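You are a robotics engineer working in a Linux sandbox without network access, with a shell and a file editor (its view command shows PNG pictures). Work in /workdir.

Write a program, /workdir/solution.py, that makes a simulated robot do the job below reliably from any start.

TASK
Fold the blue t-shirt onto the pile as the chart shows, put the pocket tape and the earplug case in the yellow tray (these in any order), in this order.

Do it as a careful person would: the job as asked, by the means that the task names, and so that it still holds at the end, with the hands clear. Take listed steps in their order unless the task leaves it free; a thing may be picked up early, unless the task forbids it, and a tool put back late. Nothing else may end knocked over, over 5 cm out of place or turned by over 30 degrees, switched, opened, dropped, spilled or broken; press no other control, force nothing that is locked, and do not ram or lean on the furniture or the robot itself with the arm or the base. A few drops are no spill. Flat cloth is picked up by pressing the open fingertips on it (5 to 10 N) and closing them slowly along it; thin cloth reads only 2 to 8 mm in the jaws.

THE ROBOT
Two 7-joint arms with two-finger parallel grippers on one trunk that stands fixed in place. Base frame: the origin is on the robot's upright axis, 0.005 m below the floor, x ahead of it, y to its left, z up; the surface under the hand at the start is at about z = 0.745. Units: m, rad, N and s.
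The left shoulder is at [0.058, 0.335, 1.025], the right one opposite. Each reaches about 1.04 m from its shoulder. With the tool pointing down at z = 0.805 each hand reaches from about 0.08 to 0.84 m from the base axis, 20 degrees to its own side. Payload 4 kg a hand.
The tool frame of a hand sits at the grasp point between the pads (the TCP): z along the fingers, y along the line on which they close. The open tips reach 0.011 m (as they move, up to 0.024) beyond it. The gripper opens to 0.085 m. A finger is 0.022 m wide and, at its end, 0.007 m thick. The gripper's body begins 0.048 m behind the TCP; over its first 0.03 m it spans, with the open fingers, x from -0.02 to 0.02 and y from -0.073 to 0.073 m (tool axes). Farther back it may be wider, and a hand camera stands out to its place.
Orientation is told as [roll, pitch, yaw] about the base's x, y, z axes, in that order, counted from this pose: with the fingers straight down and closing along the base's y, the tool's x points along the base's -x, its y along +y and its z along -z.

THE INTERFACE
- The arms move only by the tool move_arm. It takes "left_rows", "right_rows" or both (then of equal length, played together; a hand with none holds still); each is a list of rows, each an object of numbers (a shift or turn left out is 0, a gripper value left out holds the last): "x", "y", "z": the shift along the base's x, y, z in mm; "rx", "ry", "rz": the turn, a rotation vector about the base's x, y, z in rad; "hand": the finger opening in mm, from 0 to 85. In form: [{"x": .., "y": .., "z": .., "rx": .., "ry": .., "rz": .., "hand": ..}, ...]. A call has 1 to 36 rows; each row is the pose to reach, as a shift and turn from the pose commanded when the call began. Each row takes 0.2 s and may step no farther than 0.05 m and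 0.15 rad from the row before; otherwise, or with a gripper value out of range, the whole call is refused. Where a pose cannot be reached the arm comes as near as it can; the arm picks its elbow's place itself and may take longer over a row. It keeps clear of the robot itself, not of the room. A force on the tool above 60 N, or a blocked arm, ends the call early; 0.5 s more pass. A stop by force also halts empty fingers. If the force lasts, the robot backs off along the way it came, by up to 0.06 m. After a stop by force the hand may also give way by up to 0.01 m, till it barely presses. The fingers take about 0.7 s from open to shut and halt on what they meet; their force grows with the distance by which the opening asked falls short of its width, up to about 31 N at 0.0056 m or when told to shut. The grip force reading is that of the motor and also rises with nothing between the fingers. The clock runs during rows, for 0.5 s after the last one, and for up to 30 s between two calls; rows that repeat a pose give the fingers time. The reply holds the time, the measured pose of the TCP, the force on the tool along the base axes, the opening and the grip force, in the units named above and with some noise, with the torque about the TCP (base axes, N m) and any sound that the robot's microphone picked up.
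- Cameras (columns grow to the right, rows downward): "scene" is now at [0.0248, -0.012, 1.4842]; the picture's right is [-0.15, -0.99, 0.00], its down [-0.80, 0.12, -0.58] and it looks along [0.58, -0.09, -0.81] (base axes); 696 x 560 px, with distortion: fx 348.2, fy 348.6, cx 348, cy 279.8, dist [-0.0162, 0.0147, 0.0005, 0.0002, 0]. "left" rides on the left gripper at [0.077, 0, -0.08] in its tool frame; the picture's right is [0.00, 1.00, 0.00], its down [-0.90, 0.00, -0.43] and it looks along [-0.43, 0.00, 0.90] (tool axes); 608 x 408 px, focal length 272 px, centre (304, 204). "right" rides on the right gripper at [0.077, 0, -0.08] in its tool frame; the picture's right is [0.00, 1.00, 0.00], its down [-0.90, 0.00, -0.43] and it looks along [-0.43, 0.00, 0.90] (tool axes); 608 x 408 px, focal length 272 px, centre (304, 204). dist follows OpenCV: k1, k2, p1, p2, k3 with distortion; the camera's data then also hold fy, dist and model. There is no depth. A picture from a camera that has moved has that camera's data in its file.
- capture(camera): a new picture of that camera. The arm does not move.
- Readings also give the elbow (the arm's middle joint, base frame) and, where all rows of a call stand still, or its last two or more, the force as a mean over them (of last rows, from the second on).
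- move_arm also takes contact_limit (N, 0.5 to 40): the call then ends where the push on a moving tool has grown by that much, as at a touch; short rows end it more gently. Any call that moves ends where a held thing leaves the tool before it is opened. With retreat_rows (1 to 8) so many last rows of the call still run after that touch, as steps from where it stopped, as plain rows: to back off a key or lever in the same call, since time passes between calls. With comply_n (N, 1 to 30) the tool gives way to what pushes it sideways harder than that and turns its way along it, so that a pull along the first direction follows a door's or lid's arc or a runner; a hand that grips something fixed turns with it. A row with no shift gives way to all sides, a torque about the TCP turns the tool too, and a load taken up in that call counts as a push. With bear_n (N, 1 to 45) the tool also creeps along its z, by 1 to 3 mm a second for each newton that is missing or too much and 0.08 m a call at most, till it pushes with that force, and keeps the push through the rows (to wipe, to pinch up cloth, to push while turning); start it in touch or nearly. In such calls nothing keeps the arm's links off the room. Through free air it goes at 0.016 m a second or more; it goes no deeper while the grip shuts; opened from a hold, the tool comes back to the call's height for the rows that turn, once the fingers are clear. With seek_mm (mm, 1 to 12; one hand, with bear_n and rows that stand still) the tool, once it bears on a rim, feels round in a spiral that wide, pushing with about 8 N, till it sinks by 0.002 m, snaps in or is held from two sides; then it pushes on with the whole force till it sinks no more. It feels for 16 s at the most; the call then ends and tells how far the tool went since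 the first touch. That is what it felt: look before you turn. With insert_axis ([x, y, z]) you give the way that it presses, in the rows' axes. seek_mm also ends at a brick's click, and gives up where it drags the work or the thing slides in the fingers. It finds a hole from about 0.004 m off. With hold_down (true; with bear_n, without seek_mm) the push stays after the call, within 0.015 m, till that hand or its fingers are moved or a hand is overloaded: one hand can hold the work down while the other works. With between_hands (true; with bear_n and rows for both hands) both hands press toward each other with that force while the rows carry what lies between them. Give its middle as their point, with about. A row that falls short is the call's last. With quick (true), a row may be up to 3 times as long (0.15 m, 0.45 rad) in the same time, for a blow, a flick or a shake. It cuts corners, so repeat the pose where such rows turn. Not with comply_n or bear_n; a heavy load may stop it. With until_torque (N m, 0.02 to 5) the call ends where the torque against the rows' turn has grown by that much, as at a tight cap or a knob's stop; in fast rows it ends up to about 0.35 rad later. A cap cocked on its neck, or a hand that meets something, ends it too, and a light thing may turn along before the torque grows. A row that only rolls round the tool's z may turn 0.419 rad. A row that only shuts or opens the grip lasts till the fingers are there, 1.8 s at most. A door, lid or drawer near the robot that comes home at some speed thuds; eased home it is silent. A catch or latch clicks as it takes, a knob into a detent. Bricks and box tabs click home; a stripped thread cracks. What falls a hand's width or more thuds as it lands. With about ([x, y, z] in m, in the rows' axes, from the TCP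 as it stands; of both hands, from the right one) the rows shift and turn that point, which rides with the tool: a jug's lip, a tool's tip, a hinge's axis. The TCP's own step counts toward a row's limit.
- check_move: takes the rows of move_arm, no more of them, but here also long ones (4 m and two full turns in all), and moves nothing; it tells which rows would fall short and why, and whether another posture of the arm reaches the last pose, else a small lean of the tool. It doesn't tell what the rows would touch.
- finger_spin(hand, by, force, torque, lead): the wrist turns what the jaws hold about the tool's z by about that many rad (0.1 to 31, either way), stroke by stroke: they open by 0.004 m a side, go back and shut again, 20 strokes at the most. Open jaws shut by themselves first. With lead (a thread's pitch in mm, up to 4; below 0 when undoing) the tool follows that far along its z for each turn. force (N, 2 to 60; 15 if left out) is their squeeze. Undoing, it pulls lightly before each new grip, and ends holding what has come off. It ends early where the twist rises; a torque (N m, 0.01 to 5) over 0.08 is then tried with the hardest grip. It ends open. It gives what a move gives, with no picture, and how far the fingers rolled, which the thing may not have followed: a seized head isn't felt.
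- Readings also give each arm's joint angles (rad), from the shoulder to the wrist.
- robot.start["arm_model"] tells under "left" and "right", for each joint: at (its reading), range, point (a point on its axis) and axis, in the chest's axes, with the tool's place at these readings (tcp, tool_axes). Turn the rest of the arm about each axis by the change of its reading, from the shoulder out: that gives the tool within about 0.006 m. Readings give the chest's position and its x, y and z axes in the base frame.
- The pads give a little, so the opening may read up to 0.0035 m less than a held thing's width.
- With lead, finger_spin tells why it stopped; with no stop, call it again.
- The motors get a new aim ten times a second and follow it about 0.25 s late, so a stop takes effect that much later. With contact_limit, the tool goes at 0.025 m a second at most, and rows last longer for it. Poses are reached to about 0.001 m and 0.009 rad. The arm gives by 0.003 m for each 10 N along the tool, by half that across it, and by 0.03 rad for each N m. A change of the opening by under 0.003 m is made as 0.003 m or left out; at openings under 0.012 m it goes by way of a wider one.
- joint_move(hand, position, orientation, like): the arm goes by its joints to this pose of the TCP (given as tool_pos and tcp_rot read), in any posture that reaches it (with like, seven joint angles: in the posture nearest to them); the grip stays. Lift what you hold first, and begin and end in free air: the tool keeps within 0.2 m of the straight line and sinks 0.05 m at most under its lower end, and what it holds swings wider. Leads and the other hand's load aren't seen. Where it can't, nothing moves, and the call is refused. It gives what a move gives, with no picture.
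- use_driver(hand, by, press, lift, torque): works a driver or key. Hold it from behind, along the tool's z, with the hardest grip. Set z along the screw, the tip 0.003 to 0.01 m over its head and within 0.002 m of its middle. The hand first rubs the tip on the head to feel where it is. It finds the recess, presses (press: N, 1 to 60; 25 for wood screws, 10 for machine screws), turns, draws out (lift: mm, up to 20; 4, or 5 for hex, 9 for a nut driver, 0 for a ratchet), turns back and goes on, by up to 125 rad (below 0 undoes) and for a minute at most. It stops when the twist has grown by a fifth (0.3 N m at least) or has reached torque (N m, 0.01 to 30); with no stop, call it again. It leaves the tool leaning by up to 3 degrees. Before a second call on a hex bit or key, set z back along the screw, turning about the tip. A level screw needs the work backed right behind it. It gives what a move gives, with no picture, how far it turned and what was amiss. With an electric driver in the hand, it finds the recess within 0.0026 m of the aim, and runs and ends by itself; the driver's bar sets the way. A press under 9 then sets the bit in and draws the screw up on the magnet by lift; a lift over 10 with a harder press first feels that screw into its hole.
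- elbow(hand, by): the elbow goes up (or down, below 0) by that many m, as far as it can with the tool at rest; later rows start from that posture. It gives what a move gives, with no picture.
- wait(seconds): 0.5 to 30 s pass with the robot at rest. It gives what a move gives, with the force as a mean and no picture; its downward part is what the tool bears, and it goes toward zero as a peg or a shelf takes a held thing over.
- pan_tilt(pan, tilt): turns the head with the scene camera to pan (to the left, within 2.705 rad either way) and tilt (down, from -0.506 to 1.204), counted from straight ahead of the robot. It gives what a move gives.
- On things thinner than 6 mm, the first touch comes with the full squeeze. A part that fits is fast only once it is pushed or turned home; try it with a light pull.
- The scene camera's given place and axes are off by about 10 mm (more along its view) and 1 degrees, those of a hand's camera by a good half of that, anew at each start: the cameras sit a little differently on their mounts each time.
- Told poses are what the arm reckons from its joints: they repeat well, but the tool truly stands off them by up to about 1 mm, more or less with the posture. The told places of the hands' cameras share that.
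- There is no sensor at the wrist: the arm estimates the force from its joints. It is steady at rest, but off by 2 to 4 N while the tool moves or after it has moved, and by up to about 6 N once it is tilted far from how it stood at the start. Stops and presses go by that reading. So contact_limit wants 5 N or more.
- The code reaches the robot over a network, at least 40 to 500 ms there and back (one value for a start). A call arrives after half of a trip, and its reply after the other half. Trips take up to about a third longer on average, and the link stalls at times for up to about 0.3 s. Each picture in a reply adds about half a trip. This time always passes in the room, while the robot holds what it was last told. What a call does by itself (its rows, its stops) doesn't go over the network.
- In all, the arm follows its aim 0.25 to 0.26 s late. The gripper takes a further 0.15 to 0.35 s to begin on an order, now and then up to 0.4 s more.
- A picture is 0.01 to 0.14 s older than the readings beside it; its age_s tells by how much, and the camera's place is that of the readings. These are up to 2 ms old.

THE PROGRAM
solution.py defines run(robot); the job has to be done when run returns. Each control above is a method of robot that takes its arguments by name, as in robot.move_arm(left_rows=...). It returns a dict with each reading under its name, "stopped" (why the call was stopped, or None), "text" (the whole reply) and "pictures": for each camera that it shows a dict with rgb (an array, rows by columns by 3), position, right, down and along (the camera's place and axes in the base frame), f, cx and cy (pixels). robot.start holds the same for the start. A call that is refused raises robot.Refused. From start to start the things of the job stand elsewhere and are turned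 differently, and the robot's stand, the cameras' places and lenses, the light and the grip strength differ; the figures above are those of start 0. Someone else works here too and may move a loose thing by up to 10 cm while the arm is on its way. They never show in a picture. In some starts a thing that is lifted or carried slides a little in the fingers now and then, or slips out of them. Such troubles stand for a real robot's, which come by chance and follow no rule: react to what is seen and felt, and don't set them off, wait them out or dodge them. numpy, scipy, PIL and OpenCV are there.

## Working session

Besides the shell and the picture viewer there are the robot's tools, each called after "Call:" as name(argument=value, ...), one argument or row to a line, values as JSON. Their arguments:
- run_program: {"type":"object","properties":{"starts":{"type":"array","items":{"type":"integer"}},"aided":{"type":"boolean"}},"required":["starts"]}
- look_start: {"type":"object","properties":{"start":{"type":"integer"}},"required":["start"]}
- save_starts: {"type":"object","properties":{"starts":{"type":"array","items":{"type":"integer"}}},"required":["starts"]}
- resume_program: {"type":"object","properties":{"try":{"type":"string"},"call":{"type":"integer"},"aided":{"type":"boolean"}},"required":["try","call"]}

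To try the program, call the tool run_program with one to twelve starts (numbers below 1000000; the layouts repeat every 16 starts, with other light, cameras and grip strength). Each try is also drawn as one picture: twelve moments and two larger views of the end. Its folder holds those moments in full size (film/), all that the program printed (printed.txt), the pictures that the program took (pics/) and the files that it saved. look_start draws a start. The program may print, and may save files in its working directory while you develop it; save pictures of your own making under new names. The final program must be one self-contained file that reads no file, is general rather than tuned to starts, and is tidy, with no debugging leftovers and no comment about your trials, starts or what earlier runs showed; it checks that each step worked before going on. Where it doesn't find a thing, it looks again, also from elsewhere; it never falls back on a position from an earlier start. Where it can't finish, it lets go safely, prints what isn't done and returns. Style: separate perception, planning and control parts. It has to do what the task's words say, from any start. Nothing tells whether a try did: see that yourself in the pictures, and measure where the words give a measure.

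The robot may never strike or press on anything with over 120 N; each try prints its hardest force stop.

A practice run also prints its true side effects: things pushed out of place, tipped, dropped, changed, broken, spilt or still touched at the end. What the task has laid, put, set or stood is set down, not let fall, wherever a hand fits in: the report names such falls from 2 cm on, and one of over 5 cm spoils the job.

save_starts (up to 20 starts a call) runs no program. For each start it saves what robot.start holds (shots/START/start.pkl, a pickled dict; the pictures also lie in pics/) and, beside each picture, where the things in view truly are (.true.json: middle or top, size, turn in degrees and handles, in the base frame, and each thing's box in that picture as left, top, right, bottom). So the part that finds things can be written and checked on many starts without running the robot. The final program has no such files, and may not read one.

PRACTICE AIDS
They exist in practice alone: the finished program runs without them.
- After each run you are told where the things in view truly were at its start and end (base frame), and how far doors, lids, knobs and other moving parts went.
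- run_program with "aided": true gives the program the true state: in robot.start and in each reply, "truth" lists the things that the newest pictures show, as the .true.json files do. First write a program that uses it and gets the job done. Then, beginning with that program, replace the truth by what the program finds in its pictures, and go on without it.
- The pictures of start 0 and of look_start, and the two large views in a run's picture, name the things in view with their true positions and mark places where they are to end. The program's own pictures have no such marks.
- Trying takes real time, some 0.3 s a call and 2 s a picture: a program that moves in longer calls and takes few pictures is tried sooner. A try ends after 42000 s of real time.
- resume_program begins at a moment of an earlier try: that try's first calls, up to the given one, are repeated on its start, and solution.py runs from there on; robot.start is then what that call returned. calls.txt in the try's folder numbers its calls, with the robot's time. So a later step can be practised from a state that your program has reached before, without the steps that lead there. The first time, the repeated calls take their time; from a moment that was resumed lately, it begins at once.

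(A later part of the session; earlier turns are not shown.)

View /tmp/b.png

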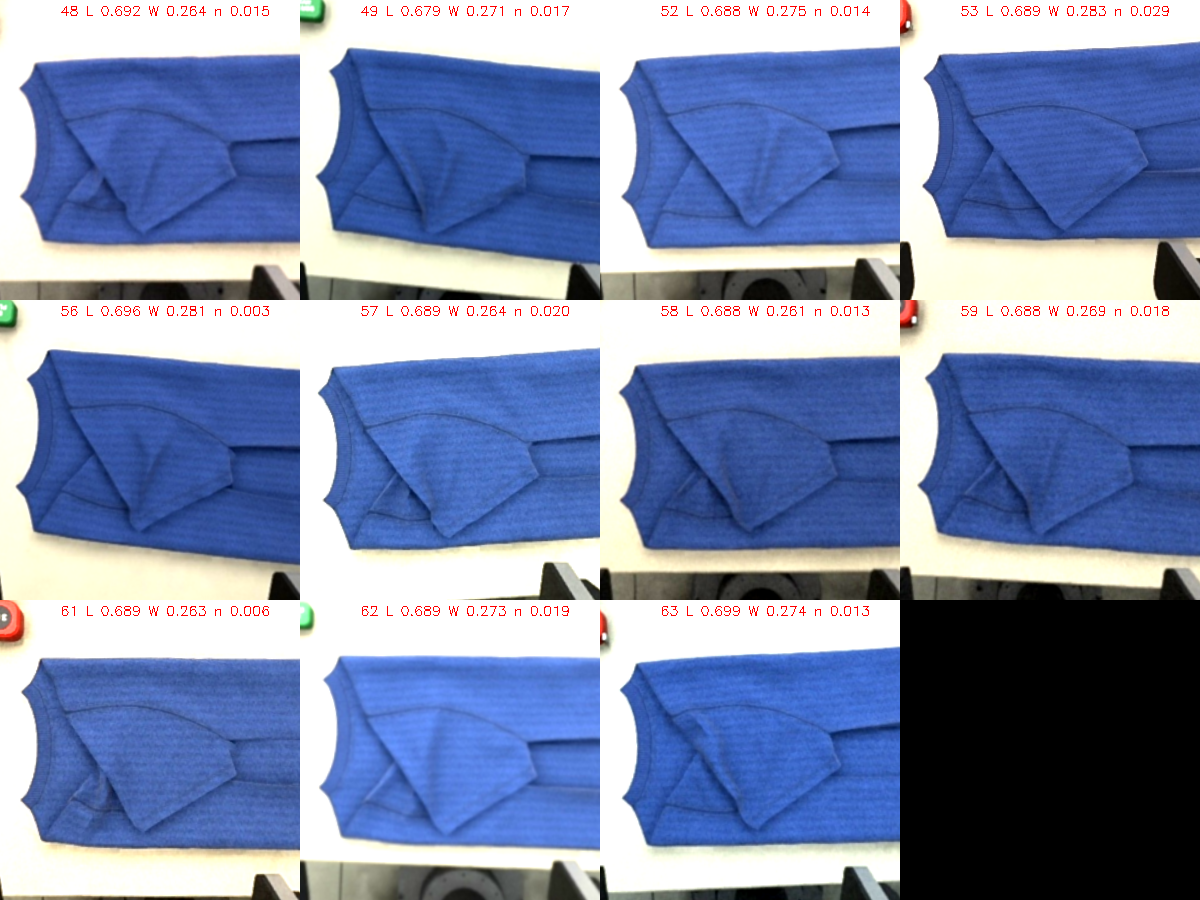

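View /tmp/a.png

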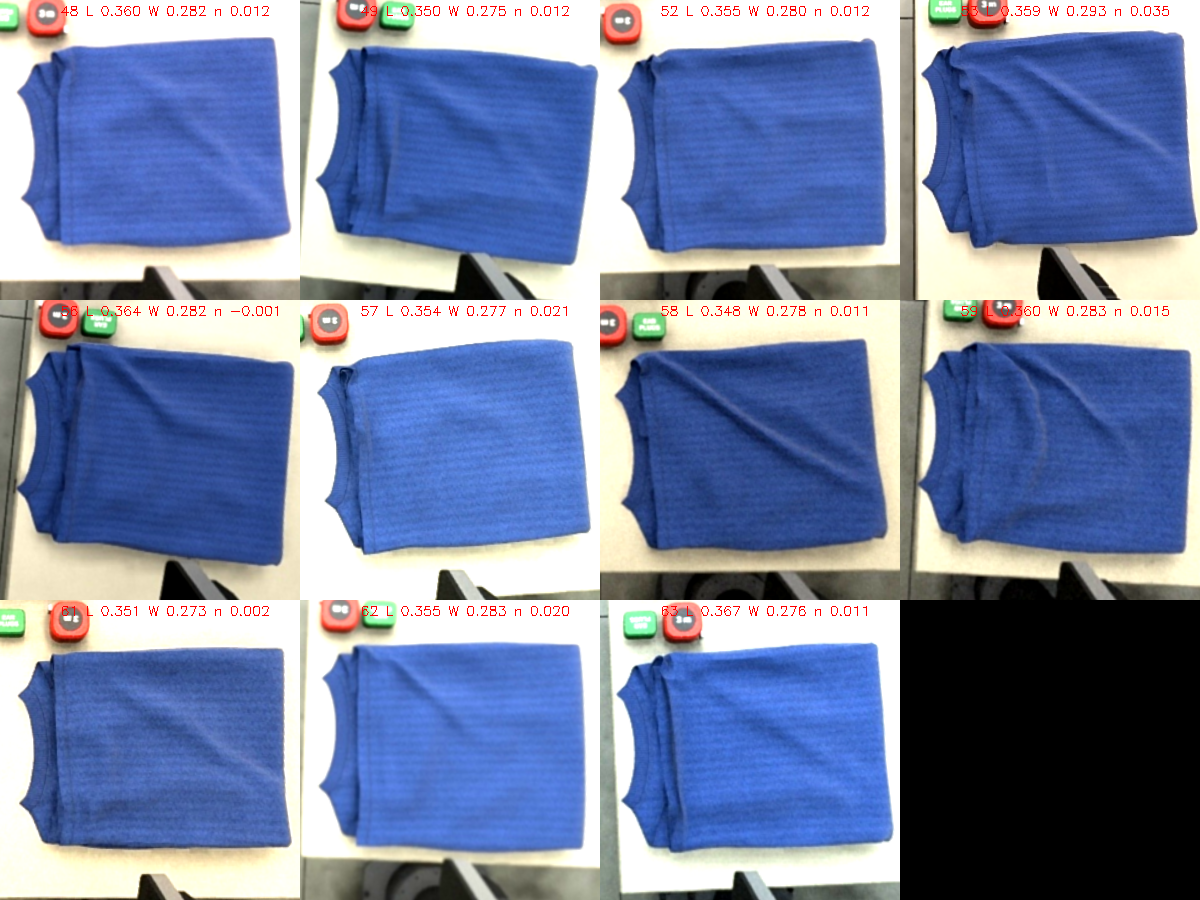

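```bash
cd /workdir && wc -l src/*.py && cat src/a_head.py src/b_perception.py
```

```text
   64 src/a_head.py
  325 src/b_perception.py
  332 src/c_planning.py
  186 src/d_control.py
  134 src/e_scene.py
  317 src/f_job.py
 1358 total
"""Folds a t-shirt onto its pile, then puts the pocket tape and the earplug case in the tray.

Both hands meet only over the front left of the table. So the tray and the small things
are set aside, the shirt is folded there and the pile is drawn next to it; the pile and
the tray go back to their places before the tray is filled.
"""
from dataclasses import dataclass, replace
from itertools import chain

import cv2
import numpy as np
from scipy import ndimage
from scipy.optimize import least_squares
from scipy.spatial.transform import Rotation

HANDS = ("left", "right")
UP = np.array([0.0, 0.0, 1.0])
NOMINAL_GROUND = 0.745


class Unfinished(Exception):
    """A step did not work and cannot be made good."""


def vec(*values):
    return np.array(values, float)


def unit(v):
    return np.asarray(v, float) / np.linalg.norm(v)


def toward(angle):
    """The level unit vector at this bearing."""
    return vec(np.cos(angle), np.sin(angle))


def bearing(v):
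    return float(np.arctan2(v[1], v[0]))


def left_of(v):
    return vec(-v[1], v[0])


def wrap(angle, period=2 * np.pi):
    return (angle + period / 2) % period - period / 2


def at_height(xy, z):
    """Level points, one or many, with a height added."""
    xy = np.asarray(xy, float)[..., :2]
    return np.concatenate([xy, np.full(xy.shape[:-1] + (1,), z)], axis=-1)


def turn(rotvec):
    return Rotation.from_rotvec(rotvec).as_matrix()


def turn_between(first, second):
    """The rotation vector that takes one orientation to another."""
    return Rotation.from_matrix(second @ first.T).as_rotvec()


# ======================================================================================
# Perception: from pictures to outlines and places in the base frame
# ======================================================================================

WORK_MIDDLE, WORK_RADIUS = vec(0.7, -0.25), 0.8
CAMERA_IN_TOOL = vec(0.077, 0.0, -0.08)
CAMERA_AXES_IN_TOOL = np.array([[0, 1, 0], [-0.9021, 0, -0.4316], [-0.4316, 0, 0.9021]])


@dataclass
class Mount:
    """How a hand camera sits off its told place, and the pixels of the open fingertips."""
    shift: np.ndarray
    roll: float
    tips: np.ndarray


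def find_mount(picture):
    """Calibrates a hand camera on the edges of the wide open fingertips in its picture."""
    face, inner, outer, tip = 0.010, 0.0425, 0.0505, 0.0097
    ends = [((face, inner + 0.001, tip), (face, outer - 0.001, tip)),
            ((face - 0.001, inner, tip), (face - 0.013, inner, tip)),
            ((face, outer, tip - 0.001), (face, outer, tip - 0.010))]
    edges = np.array([[np.linspace(a, b, 12) * vec(1, side, 1) for a, b in ends] for side in (-1, 1)])

    def pixels(points, error=np.zeros(4)):
        ray = (points - CAMERA_IN_TOOL - error[:3]) @ CAMERA_AXES_IN_TOOL.T @ turn(UP * error[3])
        return ray[..., :2] / ray[..., 2:] * picture["f"] + vec(picture["cx"], picture["cy"]) - 0.5

    image = cv2.GaussianBlur(np.log(picture["rgb"].astype(np.float32) + 12), (0, 0), 1.0)
    slope_x, slope_y = cv2.Sobel(image, -1, 1, 0), cv2.Sobel(image, -1, 0, 1)
    search, zoom, shifts = 45, 4, []
    for finger in pixels(edges):
        score = 0
        for edge in finger:
            normal = left_of(unit(edge[-1] - edge[0]))
            slope = (slope_x * normal[0] + slope_y * normal[1]).astype(np.float32)
            patches = [cv2.getRectSubPix(slope, (2 * search + 1,) * 2, p.tolist()) for p in edge]
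            score = score + np.log(np.linalg.norm(np.mean(patches, axis=0), axis=-1) + 0.05)
        score = cv2.resize(score, None, fx=zoom, fy=zoom, interpolation=cv2.INTER_CUBIC)
        row, column = np.unravel_index(score.argmax(), score.shape)
        shifts.append((vec(column, row) + 0.5) / zoom - 0.5 - search)
    middles = edges.mean(axis=(1, 2))
    error = least_squares(lambda e: (pixels(middles, e) - pixels(middles) - shifts).ravel(), np.zeros(4)).x
    return Mount(error[:3], error[3], pixels(edges[:, 0, 0], error))


class View:
    """One picture with the geometry of its camera."""

    def __init__(self, picture, mount=None):
        self.rgb = cv2.GaussianBlur(picture["rgb"].astype(np.float32), (0, 0), 0.6)
        self.place = vec(*picture["position"])
        self.axes = np.array([picture["right"], picture["down"], picture["along"]], float)
        self.focal = vec(picture["f"], picture.get("fy", picture["f"]))
        self.centre = vec(picture["cx"], picture["cy"]) - 0.5
        self.distortion = picture.get("dist", np.zeros(5))
        self.mount = mount
        if mount:
            self.place = self.place + self.axes.T @ CAMERA_AXES_IN_TOOL @ mount.shift
            self.axes = turn(UP * mount.roll).T @ self.axes

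    def colours(self, points):
        """The colours at a grid of points, and which of the points are in sight."""
        ray = (points - self.place) @ self.axes.T
        depth = np.maximum(ray[..., 2], 0.01)
        x, y = np.clip(ray[..., 0] / depth, -2, 2), np.clip(ray[..., 1] / depth, -2, 2)
        k1, k2, p1, p2, k3 = self.distortion
        r2 = x * x + y * y
        gain = 1 + r2 * (k1 + r2 * (k2 + r2 * k3))
        u = (x * gain + 2 * p1 * x * y + p2 * (r2 + 2 * x * x)) * self.focal[0] + self.centre[0]
        v = (y * gain + 2 * p2 * x * y + p1 * (r2 + 2 * y * y)) * self.focal[1] + self.centre[1]
        rows, columns = self.rgb.shape[:2]
        seen = (ray[..., 2] > 0.01) & (u > 0) & (u < columns - 1) & (v > 0) & (v < rows - 1)
        if self.mount:
            (u1, v1), (u2, v2) = self.mount.tips
            seen &= (v < min(v1, v2) - 6) | ((u > u1 + 15) & (u < u2 - 15))
        return cv2.remap(self.rgb, u.astype(np.float32), v.astype(np.float32), cv2.INTER_LINEAR), seen


def excess(first, second):
    return (first - second) / (first + second + 12)


def is_blue(r, g, b):
    return (excess(b, r) > 0.17) & (excess(b, g) > 0.07)


def is_red(r, g, b):
    return (excess(r, g) > 0.27) & (excess(g, b) < 0.25)


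def is_green(r, g, b):
    return (excess(g, r) > 0.17) & (excess(g, b) > 0.07)


def is_yellow(r, g, b):
    return (excess(g, b) > 0.25) & (excess(r, g) > -0.03)


def find_outlines(views, colour, height, middle, radius, cell):
    """Outlines of the patches of a colour on a level plane, largest first.

    Each cell of the plane is taken from the view that sees it most steeply."""
    steps = np.arange(-radius, radius, cell)
    grid = at_height(np.stack(np.meshgrid(steps, steps), axis=-1) + middle, height)
    mask, best = np.zeros(grid.shape[:2], bool), np.zeros(grid.shape[:2])
    for view in views:
        rgb, seen = view.colours(grid)
        steepness = seen * (view.place[2] - height) / np.linalg.norm(grid - view.place, axis=-1)
        mask = np.where(steepness > best, colour(*np.moveaxis(rgb, -1, 0)), mask)
        best = np.maximum(best, steepness)
    mask = cv2.medianBlur(mask.astype(np.uint8), 3)
    contours = cv2.findContours(mask, cv2.RETR_EXTERNAL, cv2.CHAIN_APPROX_NONE)[0]
    return sorted((c[:, 0] * cell - radius + middle for c in contours if len(c) > 8), key=area, reverse=True)


def in_sight(views, points, height):
    """Whether each of the points shows in at least one of the views."""
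    return np.any([view.colours(at_height(points[None], height))[1] for view in views], axis=0).all()


def area(outline):
    return cv2.contourArea(outline.astype(np.float32))


def centroid(outline):
    moments = cv2.moments((outline * 1000).astype(np.float32))
    return vec(moments["m10"], moments["m01"]) / moments["m00"] / 1000


def distance_to(outline, point):
    """How far a point lies outside an outline; below zero inside."""
    return -cv2.pointPolygonTest(outline.astype(np.float32), point.tolist(), True)


def hull(*point_sets):
    return cv2.convexHull(np.vstack(point_sets).astype(np.float32))[:, 0].astype(float)


def farthest(outline, direction):
    """The point where an outline reaches farthest in a direction."""
    reach = outline @ unit(direction)
    return outline[reach > reach.max() - 0.001].mean(axis=0)


def square_directions(outline):
    """The four directions along which most of an outline runs."""
    cell = np.median(np.abs(np.diff(outline, axis=0)).max(axis=1))
    chords = np.roll(outline, int(0.08 / cell), axis=0) - outline
    angles = np.arctan2(chords[:, 1], chords[:, 0])
    trials = np.arange(0, np.pi / 2, 0.002)
    votes = np.exp(-0.5 * (wrap(angles - trials[:, None], np.pi / 2) / 0.05) ** 2).sum(axis=1)
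    return [toward(trials[votes.argmax()] + k * np.pi / 2) for k in range(4)]


class Garment:
    """The outline of a flat or folded shirt; `up` points to its collar, `right` across it."""

    def __init__(self, outline, collar_side=None):
        self.outline = outline
        directions = square_directions(outline)
        if collar_side is None:
            self.up = -max(directions, key=self.straight_length)
        else:
            self.up = max(directions, key=lambda d: d @ collar_side)
        self.right = -left_of(self.up)
        along = outline @ self.up
        self.top = along.max()
        self.bottom = np.median(along[along < along.min() + 0.03])
        self.length = self.top - self.bottom
        self.sides = self.sides_between(self.bottom + 0.03, self.bottom + 0.28)
        self.width = self.sides[1] - self.sides[0]

    def straight_length(self, direction):
        """How much of the outline lies along its very end in this direction."""
        reach = self.outline @ direction
        return np.mean(reach > np.percentile(reach, 99) - 0.008)

    def sides_between(self, low, high):
        """Where the two side edges run in a stretch of the length."""
        along, across = self.outline @ self.up, self.outline @ self.right
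        bands = [across[np.abs(along - at) < 0.005] for at in np.arange(low, high, 0.01)]
        return np.median([(band.min(), band.max()) for band in bands if len(band)], axis=0)

    def point(self, along, across):
        return self.up * along + self.right * across

    def edge(self, along, across):
        """How far the shirt reaches in one of its four directions."""
        return {(1, 0): self.top, (-1, 0): -self.bottom, (0, 1): self.sides[1], (0, -1): -self.sides[0]}[along, across]

    def top_at(self, across):
        return (self.outline[np.abs(self.outline @ self.right - across) < 0.004] @ self.up).max()

    def neck(self):
        """Where across the shirt the middle between the two points of the collar lies."""
        points = [farthest(self.outline, self.up + side * 0.25 * self.right) for side in (-1, 1)]
        return np.mean(points, axis=0) @ self.right

    def middle(self):
        return self.point((self.top + self.bottom) / 2, self.sides.mean())

    def bottom_middle(self):
        return self.point(self.bottom, self.sides.mean())


def find_flat_shirt(view, ground):
    """The blue patch that is as large as a spread shirt, or None."""
    outlines = find_outlines([view], is_blue, ground, WORK_MIDDLE, WORK_RADIUS, 0.004)
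    return Garment(outlines[0]) if outlines and area(outlines[0]) > 0.2 else None


def find_pile_middle(view, height, shirt):
    """The middle of a broad blue patch beside the shirt, or None."""
    for outline in find_outlines([view], is_blue, height, WORK_MIDDLE, WORK_RADIUS, 0.004):
        if area(outline) > 0.03 and box_around(outline).width > 0.14:
            if distance_to(shirt.outline, centroid(outline)) > 0.03:
                return centroid(outline)
    return None


def shows_print(view, garment, height):
    """Whether a folded shirt has its print, which is not blue, on top."""
    along, across = np.meshgrid(np.linspace(-0.12, 0.06, 60), np.linspace(-0.08, 0.08, 60))
    rgb, _ = view.colours(at_height(garment.middle() + garment.point(along[..., None], across[..., None]), height))
    return is_blue(*np.moveaxis(rgb, -1, 0)).mean() < 0.92


@dataclass
class Box:
    """The footprint of a rigid thing; `along` is the direction of its longer side."""
    middle: np.ndarray
    along: np.ndarray
    length: float
    width: float

    def corners(self):
        a, b = self.along * self.length / 2, left_of(self.along) * self.width / 2
        return self.middle + np.array([a + b, a - b, -a - b, b - a])


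def box_around(outline):
    middle, (a, b), degrees = cv2.minAreaRect((outline * 1000).astype(np.float32))
    along = toward(np.radians(degrees if a > b else degrees + 90))
    return Box(vec(*middle) / 1000, along, max(a, b) / 1000, min(a, b) / 1000)


@dataclass(frozen=True)
class Thing:
    name: str
    colour: object
    length: float
    width: float
    height: float
    outline_height: float


TAPE = Thing("pocket tape", is_red, 0.055, 0.050, 0.026, 0.017)
CASE = Thing("earplug case", is_green, 0.046, 0.034, 0.020, 0.013)
TRAY = Thing("yellow tray", is_yellow, 0.160, 0.130, 0.030, 0.030)
TRAY_WALL, TRAY_FLOOR = 0.005, 0.004


def find_thing(view, thing, ground, middle, radius, tolerance=0.25):
    """The footprint of the patch that has a thing's colour and about its size, or None."""
    outlines = find_outlines([view], thing.colour, ground + thing.outline_height, middle, radius, radius / 250)
    for box in map(box_around, outlines):
        if max(abs(box.length / thing.length - 1), abs(box.width / thing.width - 1)) < tolerance:
            return box
    return None


def lies_in_tray(box, tray):
    return all(distance_to(tray.corners(), corner) < 0.002 for corner in box.corners())


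def find_table_edge(view, height, start, outward, span=0.09, search=0.35):
    """The point where the bright top ends, going outward from a point on it."""
    steps, offsets = np.arange(0, search, 0.002), np.linspace(-span, span, 40)
    drops = []
    for skew in np.arange(-0.15, 0.15, 0.01):
        line = offsets[:, None] * (left_of(outward) + skew * outward)
        rgb, seen = view.colours(at_height(start + steps[:, None, None] * outward + line, height))
        slope = ndimage.gaussian_filter1d(np.log(rgb[..., 0] + 10), 1.5, axis=0, order=1)
        drops.append(np.percentile(-slope * ndimage.minimum_filter1d(seen, 13, axis=0), 25, axis=1))
    drops = np.max(drops, axis=0)
    if drops.max() < 0.03:
        return None
    first = np.argmax(drops > max(0.03, 0.3 * drops.max()))
    return start + outward * steps[first + drops[first:first + 6].argmax()]


@dataclass
class Table:
    """The near left corner of the top, and the directions away from the robot and to its left."""
    corner: np.ndarray
    away: np.ndarray
    left: np.ndarray

    def from_front(self, points):
        return (points - self.corner) @ self.away

    def from_left(self, points):
        return (self.corner - points) @ self.left

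    def point(self, from_front, from_left):
        return self.corner + self.away * from_front - self.left * from_left


def find_front_edge(view, height, shirt):
    """The point of the table's front edge that lies below a view, or None."""
    return find_table_edge(view, height, shirt.point(view.place[:2] @ shirt.up, shirt.sides[0] - 0.02), -shirt.right)


def find_table(left_view, right_view, height, shirt):
    """The table from two views above its front edge, or None."""
    front, other = (find_front_edge(view, height, shirt) for view in (left_view, right_view))
    if front is None or other is None:
        return None
    left = unit(front - other)
    away = -left_of(left)
    side = find_table_edge(left_view, height, front + away * 0.11 + left * (shirt.top + 0.05 - front @ shirt.up), left)
    return None if side is None else Table(front + left * ((side - front) @ left), away, left)
```

```bash
cd /workdir && cat src/c_planning.py src/d_control.py
```

```text
# ======================================================================================
# Planning: grips, paths and free places, from geometry alone
# ======================================================================================

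OPEN = 0.085
TIP_BEYOND_TCP = 0.024
FINGER_WIDTH, FINGER_THICKNESS = 0.022, 0.007
PLY, SQUEEZED_PLY = 0.004, 0.0014
EDGE_GAP = 0.008
MOST_LEAN = 1.0


def tip_shortening(opening):
    """The fingers swing, so open tips reach less far than shut ones."""
    return float(np.interp(opening, [0.0, 0.02, 0.04, 0.06, 0.075, OPEN], [0.0, 0.0006, 0.0025, 0.006, 0.0097, 0.013]))


@dataclass(frozen=True)
class Pose:
    """A hand by the point between its shut fingertips and the bearing of its camera side.

    The fingers close across the heading. They point down, swung toward the heading by
    `lean` and to the left of it by `tilt`."""
    tip: np.ndarray
    heading: float
    opening: float = OPEN
    lean: float = 0.0
    tilt: float = 0.0

    def axes(self):
        swing = Rotation.from_euler("ZXY", [self.heading, self.tilt, -self.lean])
        return swing.as_matrix() @ np.diag([1.0, -1.0, -1.0])

    def moved(self, by=(0.0, 0.0), up=0.0, **changes):
        return replace(self, tip=self.tip + at_height(by, up), **changes)

    def blend(self, other, share):
        def mix(name):
            return getattr(self, name) + (getattr(other, name) - getattr(self, name)) * share
        return Pose(mix("tip"), mix("heading"), other.opening, mix("lean"), mix("tilt"))


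class Reach:
    """What one arm can reach: its wrist stays between two spheres about the shoulder."""

    def __init__(self, model, chest):
        joints = np.array(model["point"]) + chest
        self.shoulder = at_height(joints[0], joints[1][2])
        self.upper_arm, self.forearm = np.linalg.norm(joints[[3, 5]] - joints[[1, 3]], axis=1)
        self.hand_length = np.linalg.norm(model["tcp"] + chest - joints[5]) + TIP_BEYOND_TCP
        self.longest = self.upper_arm + self.forearm - 0.018
        self.shortest = np.linalg.norm(vec(self.upper_arm, 0) + self.forearm * toward(model["range"][3][1])) + 0.022

    def bearing_of(self, point):
        return bearing(point[:2] - self.shoulder[:2])

    def span(self, tip, axes):
        """From the shoulder to the wrist."""
        return tip - axes[:, 2] * self.hand_length - self.shoulder

    def holds(self, tip, axes):
        return self.shortest <= np.linalg.norm(self.span(tip, axes)) <= self.longest

    def leaning(self, pose):
        """The pose with the least lean that is within reach, or None."""
        poses = (replace(pose, lean=lean) for lean in sorted(np.arange(-0.3, MOST_LEAN, 0.02), key=abs))
        return next((p for p in poses if self.holds(p.tip, p.axes())), None)

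    def tool_frame(self, pose):
        """TCP and axes of a pose; the fingers swing in or out as far as the reach demands."""
        axes = pose.axes()
        hinge = unit(np.cross(axes[:, 2], pose.tip - self.shoulder))
        nudge = turn(hinge * 0.004 * np.sign(np.linalg.norm(self.span(pose.tip, axes)) - self.shortest))
        for _ in range(300):
            if self.holds(pose.tip, axes):
                break
            axes = nudge @ axes
        return pose.tip - axes[:, 2] * TIP_BEYOND_TCP, axes

    def resting(self, pose, height):
        """The pose raised or lowered so that its lowest fingertip corner is at this height."""
        x, y, z = np.abs(self.tool_frame(pose)[1][2])
        below = x * FINGER_WIDTH / 2 + y * (pose.opening / 2 + FINGER_THICKNESS) - z * tip_shortening(pose.opening)
        return replace(pose, tip=at_height(pose.tip, height + below))

    def posture(self, pose, swivel):
        """Joint angles for a pose, with the elbow swung outward from straight up by `swivel`."""
        side, axes = -np.sign(self.shoulder[1]), self.tool_frame(pose)[1]
        span = self.span(pose.tip, axes)
        cosine = (span @ span - self.upper_arm ** 2 - self.forearm ** 2) / (2 * self.upper_arm * self.forearm)
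        bend = np.arccos(np.clip(cosine, -1, 1))
        hinge = turn(unit(span) * side * swivel) @ unit(np.cross(UP, span))
        upper = turn(-hinge * bearing(vec(self.upper_arm, 0) + self.forearm * toward(bend))) @ unit(span)
        shoulder = np.column_stack([np.cross(hinge, upper), hinge, upper])
        wrist = (turn(hinge * bend) @ shoulder).T @ axes @ turn(UP * np.pi)
        first, last = Rotation.from_matrix([shoulder, wrist]).as_euler("ZYZ")
        return vec(*first, bend, *last) * vec(side, 1, -side, 1, -side, 1, -side)

    def rest_pose(self):
        """Out of the way and out of the scene camera's sight."""
        return Pose(at_height(self.shoulder[:2] + vec(0.33, 0.2 * np.sign(self.shoulder[1])), NOMINAL_GROUND + 0.3), 0.0)

    def heading_along(self, point, direction):
        """Of the two headings along a line, the one that faces away from the shoulder."""
        return self.bearing_of(point) + wrap(bearing(direction) - self.bearing_of(point), np.pi)


def viewing_pose(camera, lean):
    """The pose that puts the hand camera here; leaning, it sees all round what is below it."""
    pose = Pose(np.zeros(3), 0.0, lean=lean)
    return replace(pose, tip=camera + pose.axes() @ (UP * TIP_BEYOND_TCP - CAMERA_IN_TOOL))


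@dataclass(frozen=True)
class Edge:
    """An edge of the shirt that both hands take. Directions are told along and across the shirt."""
    name: str
    outward: tuple
    corners: dict
    plies: int
    depth: float
    lean_cost: float
    crossed_arms: bool = False


NEAR_SIDE = Edge("near side", (0, -1), {"left": (0.27, -1), "right": (-1, -1)}, plies=1, depth=0.026, lean_cost=3)
FAR_SIDE = Edge("far side", (0, 1), {"left": (0.27, 1), "right": (-1, 1)}, plies=1, depth=0.028, lean_cost=3)
HEM = Edge("hem", (-1, 0), {"left": (-1, -1), "right": (-1, 1)}, plies=2, depth=0.03, lean_cost=12, crossed_arms=True)
SHOULDERS = Edge("shoulders", (1, 0), {"left": (0.7, 1), "right": (0.7, -1)}, plies=4, depth=0.075, lean_cost=12)


@dataclass(frozen=True)
class Bite:
    """A grip on the cloth's edge next to a corner.

    One finger stands on the cloth at `anchor`; the other comes from beyond the edge, from
    the side `outward`, and turns a strip of width `depth` up between the pads."""
    corner: np.ndarray
    corner_points: np.ndarray
    outward: np.ndarray
    depth: float
    plies: int
    anchor: np.ndarray = None

    def fitted(self, outline, within=0.07):
        """This bite placed on an outline, or None if the corner is not there."""
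        near = outline[np.linalg.norm(outline - self.corner, axis=1) < within]
        if len(near) < 20:
            return None
        corner, sideways = farthest(near, self.corner_points), left_of(self.outward)
        out, side = (near - corner) @ self.outward, (near - corner) @ sideways
        stretch = FINGER_WIDTH + 0.007 * self.plies
        span = np.clip(side[out > -self.depth], -stretch, stretch)
        middle = (span.min() + span.max()) / 2
        edge = out[np.abs(side - middle) < 0.012].max()
        return replace(self, corner=corner, anchor=corner + sideways * middle + self.outward * (edge - self.depth))

    def tilt(self, heading, opening):
        """The tilt at which the outer finger touches the table while the inner one stands on the cloth."""
        slope = (0.002 + 0.002 * self.plies) / (max(opening, 0.02) + FINGER_THICKNESS)
        return np.sign(left_of(toward(heading)) @ -self.outward) * slope

    def open_pose(self, reach, ground):
        """The open hand just over the edge; None if that is out of reach."""
        opening = min(OPEN, self.depth + EDGE_GAP)
        middle = self.anchor + self.outward * opening / 2
        heading = reach.heading_along(middle, left_of(self.outward))
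        pose = reach.leaning(Pose(at_height(middle, ground + self.plies * PLY), heading, opening,
                                  tilt=self.tilt(heading, opening)))
        if pose is None:
            return None
        to_heel = toward(heading) * np.clip(0.025 * pose.lean, -0.009, 0.009)
        return reach.resting(pose.moved(to_heel), ground + 0.002)

    def closing_path(self, start):
        """Shuts the hand slowly; the inner finger stays where it stands and the outer one on the table."""
        gaps = [*np.arange(start.opening, 0.012, -0.006)[1:], 0.0, 0.0]
        return [start.moved(-self.outward * (start.opening - max(gap, self.plies * PLY)) / 2, opening=gap,
                            tilt=self.tilt(start.heading, gap)) for gap in gaps]

    def fills(self, width):
        """Whether shut jaws of this width hold all the plies."""
        return width > (self.plies - 0.5) * SQUEEZED_PLY


def choose_bite(reach, shirt, edge, hand, ground):
    """A bite as square to the edge as the reach allows: turned round the corner, the hand can lean."""
    corner_points = unit(shirt.point(*edge.corners[hand]))
    corner, options = farthest(shirt.outline, corner_points), []
    for swing in np.radians(np.arange(-55, 56, 5)):
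        outward = toward(bearing(shirt.point(*edge.outward)) + swing)
        if outward @ corner_points > 0.55:
            bite = Bite(corner, corner_points, outward, edge.depth, edge.plies).fitted(shirt.outline)
            pose = bite and bite.open_pose(reach, ground)
            if pose:
                options.append((swing ** 2 + edge.lean_cost * pose.lean ** 2, bite))
    if not options:
        raise Unfinished(f"a corner of the {edge.name} is out of reach")
    return min(options, key=lambda option: option[0])[1]


def crease_of(shirt, edge, remaining):
    """Where, counted toward an edge, the crease lies that leaves so much of the shirt."""
    return remaining - shirt.edge(-edge.outward[0], -edge.outward[1])


def hands_needed(shirt, edge, crease):
    """The hands whose corners of an edge still lie beyond its crease."""
    corners = {hand: farthest(shirt.outline, shirt.point(*edge.corners[hand])) for hand in HANDS}
    hands = [hand for hand in HANDS if corners[hand] @ shirt.point(*edge.outward) > crease + 0.04]
    same_corner = np.linalg.norm(corners["left"] - corners["right"]) < 0.15
    return hands[-1:] if same_corner else hands


def mirrored(vector, normal):
    return vector - 2 * (vector @ normal) * normal


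def arch(angle, roundness):
    """A point on an arch of unit size, between a gable (roundness 1) and a half circle (2)."""
    c, s = np.cos(angle), abs(np.sin(angle))
    return vec(c, s) / (abs(c) ** roundness + s ** roundness) ** (1 / roundness)


def fold_path(reach, start, normal, crease, height, roundness):
    """Carries a gripped edge over the crease; the hand turns and leans as the edge does on its way."""
    half = (crease - start.tip[:2] @ normal) * normal
    edge = toward(start.heading)
    path = []
    for share in np.linspace(0, 1, 17)[1:]:
        back, high = arch(np.pi * share, roundness)
        rise = high * (np.linalg.norm(half) - 0.004) + share * (height - start.tip[2])
        turned = turn(at_height(-left_of(normal), 0) * np.pi * share) @ at_height(edge, 0)
        path.append(start.moved(half * (1 - back), rise, heading=start.heading + wrap(bearing(turned) - start.heading),
                                lean=min(MOST_LEAN, start.lean + np.arcsin(turned[2])), tilt=start.tilt * (1 - share)))
    return path[:-1] + [reach.resting(path[-1], height)]


def smoothing_path(reach, start, outward, bite, height):
    """Lets go, and strokes the strip that stood between the pads flat with the inner finger."""
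    opened = start.moved(outward * 0.005, opening=bite.plies * PLY + 0.012)
    low = reach.resting(replace(opened, tilt=0.0), height)
    return [replace(start, opening=opened.opening), opened, low.moved(outward * 0.008),
            low.moved(outward * (bite.depth + 0.004)), low.moved(outward * (bite.depth + 0.008), 0.012),
            low.moved(outward * (bite.depth + 0.008), 0.05)]


def turn_over_path(start, bundle, pile, pile_top):
    """Lifts the folded shirt by its open end, turns it and lays it print up on the pile.

    The crease is hung in front of the pile and drawn over its edge, so that it cannot curl under."""
    crease, ground = bundle.bottom_middle(), start.tip[2]
    length, across = (start.tip[:2] - crease) @ np.column_stack([bundle.up, bundle.right])
    landing = pile.bottom_middle() + pile.up * ((pile.length - bundle.length) / 2 - 0.008)
    swing = wrap(bearing(-pile.up) - bearing(bundle.up))
    hanging = pile_top + length
    stations = [(crease, 0.8 * length, ground + 0.4 * length, 0.0),
                (crease, 0.5 * length, ground + 0.85 * length, 0.1),
                (crease, 0.2 * length, hanging + 0.03, 0.4),
                (landing, 0.05, hanging + 0.03, 1.0),
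                (landing, 0.05, hanging - 0.03, 1.0)]
    for angle in np.linspace(np.pi / 2, 0, 9):
        laid, high = arch(angle, 1.6)
        stations.append((landing, -laid * (length - 0.035 * high), pile_top + 0.022 + high * (length - 0.055), 1.0))
    path = []
    for foot, along, height, share in stations:
        up = toward(bearing(bundle.up) + swing * share)
        path.append(replace(start, tip=at_height(foot + up * along - left_of(up) * across, height),
                            heading=start.heading + swing * share, tilt=0.0))
    return path


def pushing_pose(reach, pile, ground):
    """Two fingertips against the foot of the pile's left side, the hand leaning clear of its top."""
    spot = pile.middle() - pile.right * (pile.width / 2 + 0.008)
    return reach.resting(Pose(at_height(spot, ground), bearing(pile.right), 0.07, lean=0.22), ground + 0.003)


def gap_between(first, second):
    """The least distance between two convex footprints; below zero if they overlap."""
    edges = np.vstack([np.roll(shape, 1, axis=0) - shape for shape in (first, second)])
    normals = np.array([left_of(unit(edge)) for edge in edges]).T
    a, b = first @ normals, second @ normals
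    return max((a.min(axis=0) - b.max(axis=0)).max(), (b.min(axis=0) - a.max(axis=0)).max())


def finger_room(box, closing):
    """The footprint of the open fingers round a small thing."""
    return Box(box.middle, closing, np.ptp(box.corners() @ closing) + 0.055, 0.028).corners()


def choose_closing(box, obstacles):
    """The line to close on: across the thing's width, unless the other way is clearly freer."""
    def room(closing):
        return min([0.012] + [gap_between(finger_room(box, closing), o) for o in obstacles])
    across = left_of(box.along)
    return box.along if room(box.along) > room(across) + 0.002 else across


def tray_grip(reach, tray, route, ground):
    """The hand astride the tray's left wall, leaning enough to reach all along the route."""
    heading = reach.heading_along(tray.middle, tray.along)
    wall = tray.middle + left_of(toward(heading)) * (TRAY.width - TRAY_WALL) / 2 - toward(heading) * 0.04
    grip = Pose(at_height(wall, ground + 0.012), heading, 0.028)
    poses = [reach.leaning(grip.moved(place - tray.middle)) for place in [tray.middle] + route]
    if not all(poses):
        raise Unfinished("the tray is out of reach")
    return reach.resting(replace(grip, lean=max(pose.lean for pose in poses)), ground + 0.01)


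def sliding_route(box, target, table, obstacles):
    """The way to slide a thing, straight or with one bend, that keeps best clear of the others."""
    back = max(table.from_front(box.middle), table.from_front(target))
    routes = [[target]] + [[table.point(back, left), target] for left in np.arange(0.1, 0.3, 0.01)]

    def room(route):
        shapes = [box.corners() + place - box.middle for place in [box.middle] + route]
        return min([0.025] + [gap_between(hull(a, b), o) for a, b in zip(shapes, shapes[1:]) for o in obstacles])
    return max(routes, key=room)


def parking_place(box, closing, table, from_front, obstacles):
    """A free spot for a small thing on a line across the table, as near its left edge as can be."""
    along = table.away if abs(box.along @ closing) > 0.7 else table.left
    spots = [replace(box, middle=table.point(from_front, left), along=along) for left in np.arange(0.04, 0.13, 0.003)]

    def room(spot):
        shape = hull(spot.corners(), finger_room(spot, table.away))
        return min([0.008] + [gap_between(shape, o) for o in obstacles])
    return max(spots, key=room)


# ======================================================================================
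# Control: moving the hands, touching and looking
# ======================================================================================

POINTING_DOWN = np.diag([-1.0, 1.0, -1.0])
ROWS_PER_CALL = 36
SWIVEL, WIDE_SWIVEL = 0.6, 1.4
CLEAR_HEIGHT = NOMINAL_GROUND + 0.105


class Arms:
    """Drives the robot through poses and keeps its latest readings."""

    def __init__(self, robot):
        self.robot = robot
        self.reading = start = robot.start
        self.reach = {h: Reach(start["arm_model"][h], vec(*start["chest position"])) for h in HANDS}
        self.mount = {h: find_mount(start["pictures"][h]) for h in HANDS}
        self.pose = {h: Pose(self.tip(h), bearing(self.frame(h)[1][:, 0])) for h in HANDS}

    def frame(self, hand):
        axes = Rotation.from_euler("xyz", self.reading[hand + "_tcp_rot"]).as_matrix() @ POINTING_DOWN
        return vec(*self.reading[hand + "_tool_pos"]), axes

    def tip(self, hand):
        tcp, axes = self.frame(hand)
        return tcp + axes[:, 2] * TIP_BEYOND_TCP

    def width(self, hand):
        return self.reading[hand + "_width"]

    def view(self, camera):
        return View(self.robot.capture(camera=camera)["pictures"][camera], self.mount.get(camera))

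    def turn_head(self, pan):
        self.reading = self.robot.pan_tilt(pan=pan, tilt=0.95)

    def swing_to(self, hand, pose, swivel=SWIVEL):
        """Goes by the joints to a pose in free air; tells whether there was a way."""
        reach = self.reach[hand]
        tcp, axes = reach.tool_frame(pose)
        angles = Rotation.from_matrix(axes @ POINTING_DOWN).as_euler("xyz")
        try:
            self.reading = self.robot.joint_move(hand=hand, position=tcp.tolist(), orientation=angles.tolist(),
                                                 like=reach.posture(pose, swivel).tolist())
        except self.robot.Refused:
            return False
        self.pose[hand] = replace(pose, tip=self.tip(hand), opening=self.pose[hand].opening)
        return not self.reading["stopped"]

    def posture_error(self, hand, swivel):
        wanted = self.reach[hand].posture(self.pose[hand], swivel)
        return np.abs(wanted - self.reading[hand + "_joint angles"]).max()

    def play(self, rows, **options):
        """Runs rows of poses till a call stops or falls short; gives the rows that are left."""
        while rows:
            part, hands = rows[:ROWS_PER_CALL], list(rows[0])
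            shifts = {hand + "_rows": [self.row(hand, poses[hand]) for poses in part] for hand in hands}
            self.reading = self.robot.move_arm(**shifts, **options)
            misses = [max(np.linalg.norm(poses[h].tip - self.tip(h)) for h in hands) for poses in part]
            arrived = not self.reading["stopped"] and misses[-1] < (0.03 if "bear_n" in options else 0.012)
            reached = len(part) - 1 - (0 if arrived else int(np.argmin(misses[::-1])))
            self.pose.update({hand: replace(part[reached][hand], tip=self.tip(hand)) for hand in hands})
            if not arrived:
                return rows[reached:]
            rows = rows[ROWS_PER_CALL:]
        return []

    def follow(self, paths, step=0.045, **options):
        """Moves hands together through their poses; tells whether they got to the end."""
        return not self.play(self.subdivided(paths, step), **options)

    def move(self, paths, step=0.045, **options):
        """Moves hands to the end of their paths, even if one loses what it holds on the way."""
        rows = self.subdivided(paths, step)
        for _ in range(3):
            rows = self.play(rows, **options)
            if not rows:
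                return
            if "left the tool" not in (self.reading["stopped"] or ""):
                break
        raise Unfinished(f"a move fell short ({self.reading['stopped'] or 'out of reach'})")

    def subdivided(self, paths, step):
        """The paths cut into rows that neither step nor turn too far."""
        rows, last = [], {hand: self.pose[hand] for hand in paths}
        for goals in zip(*paths.values()):
            goals = {hand: self.unwound(hand, last[hand], goal) for hand, goal in zip(paths, goals)}
            count = 1
            while True:
                part = [{h: last[h].blend(goals[h], k / count) for h in paths} for k in range(count + 1)]
                stride = max(self.stride(h, [poses[h] for poses in part], step) for h in paths)
                if stride <= 1:
                    break
                count = max(count + 1, int(count * stride))
            rows, last = rows + part[1:], goals
        return rows

    def unwound(self, hand, last, goal):
        """The goal with its heading counted on from the last one, not passing the wrist's stop."""
        swing = wrap(goal.heading - last.heading)
        if abs(swing) > 1.2:
            before, after = (self.reach[hand].bearing_of(pose.tip) for pose in (last, goal))
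            swing = after + wrap(goal.heading - after) - before - wrap(last.heading - before)
        return replace(goal, heading=last.heading + swing)

    def stride(self, hand, poses, step):
        frames = [self.reach[hand].tool_frame(pose) for pose in poses]
        return max(max(np.linalg.norm(b[0] - a[0]) / step, np.linalg.norm(turn_between(a[1], b[1])) / 0.125)
                   for a, b in zip(frames, frames[1:]))

    def row(self, hand, pose):
        (tcp, axes), (goal, goal_axes) = self.frame(hand), self.reach[hand].tool_frame(pose)
        values = [*(goal - tcp) * 1000, *turn_between(axes, goal_axes), pose.opening * 1000]
        return dict(zip(("x", "y", "z", "rx", "ry", "rz", "hand"), map(float, values)))

    def travel(self, goals, swivel=SWIVEL):
        """Takes empty hands to their goals, over all that is on the table and with the elbows outward."""
        def raised(pose):
            return pose.moved(up=max(0.0, CLEAR_HEIGHT - pose.tip[2]))
        arrived = self.follow({h: [raised(self.pose[h]), raised(goal)] for h, goal in goals.items()})
        astray = [h for h in goals if not arrived or self.posture_error(h, swivel) > 0.6]
        for _ in range(2):
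            astray = [h for h in astray if not self.swing_to(h, raised(goals[h]), swivel)]
        for hand in astray:
            if not arrived or self.posture_error(hand, swivel) > 1.5:
                self.start_afresh(hand, raised(goals[hand]), swivel)
        if not arrived or any(goal.tip[2] < CLEAR_HEIGHT for goal in goals.values()):
            self.move({hand: [raised(goal), goal] for hand, goal in goals.items()})

    def start_afresh(self, hand, goal, swivel):
        """Unwinds a twisted arm at its rest pose and comes from there."""
        rest = self.reach[hand].rest_pose()
        self.follow({hand: [rest]})
        self.swing_to(hand, rest)
        self.follow({hand: [goal]})
        self.swing_to(hand, goal, swivel)

    def rest(self, *hands):
        self.travel({hand: self.reach[hand].rest_pose() for hand in hands})

    def feel_down(self, hand, spot, height):
        """The height of the surface at a spot, felt with the shut fingertips near the height expected."""
        start = Pose(at_height(spot, height + 0.04), 0.0, 0.0)
        self.travel({hand: start})
        if self.follow({hand: [start.moved(up=-0.085)]}, step=0.004, contact_limit=6):
            raise Unfinished("there is no surface where one was seen")
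        return self.tip(hand)[2]

    def press(self, hands, force):
        """Bears down with the fingertips till what is under them gives no more."""
        for _ in range(4):
            before = {hand: self.pose[hand] for hand in hands}
            self.move({hand: [pose] * 3 for hand, pose in before.items()}, bear_n=force)
            if all(pose.tip[2] - self.tip(hand)[2] < 0.0035 for hand, pose in before.items()):
                return

    def drag(self, hand, spot, height, shift, opening):
        """Slides cloth along by pressing two fingertips on it."""
        reach = self.reach[hand]
        pose = Pose(at_height(spot, height), reach.heading_along(spot, shift), opening)
        self.travel({hand: reach.resting(pose, height + 0.002)})
        self.press([hand], 5)
        self.move({hand: [self.pose[hand].moved(shift)]}, step=0.018, bear_n=5)

    def squeeze(self, hands):
        """Shuts the fingers anew till they grip hard: on soft cloth they may halt early."""
        for _ in range(3):
            weak = [hand for hand in hands if self.reading[hand + "_grip_force"] < 21]
            if weak:
                self.follow({h: [replace(self.pose[h], opening=gap) for gap in (0.0035, 0.0)] for h in weak})

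    def set_opening(self, hand, opening):
        self.follow({hand: [replace(self.pose[hand], opening=opening)] * 2})

    def let_go(self, ground):
        """Lowers what the hands hold till it rests, and opens them."""
        hands = [h for h in HANDS if self.reading[h + "_grip_force"] > 3 and self.width(h) > SQUEEZED_PLY / 2]
        if hands:
            lowered = {h: [self.reach[h].resting(self.pose[h], ground + 0.005)] for h in hands}
            self.follow(lowered, step=0.01, contact_limit=6)
        for hand in hands:
            self.set_opening(hand, min(OPEN, self.width(hand) + 0.025))
```

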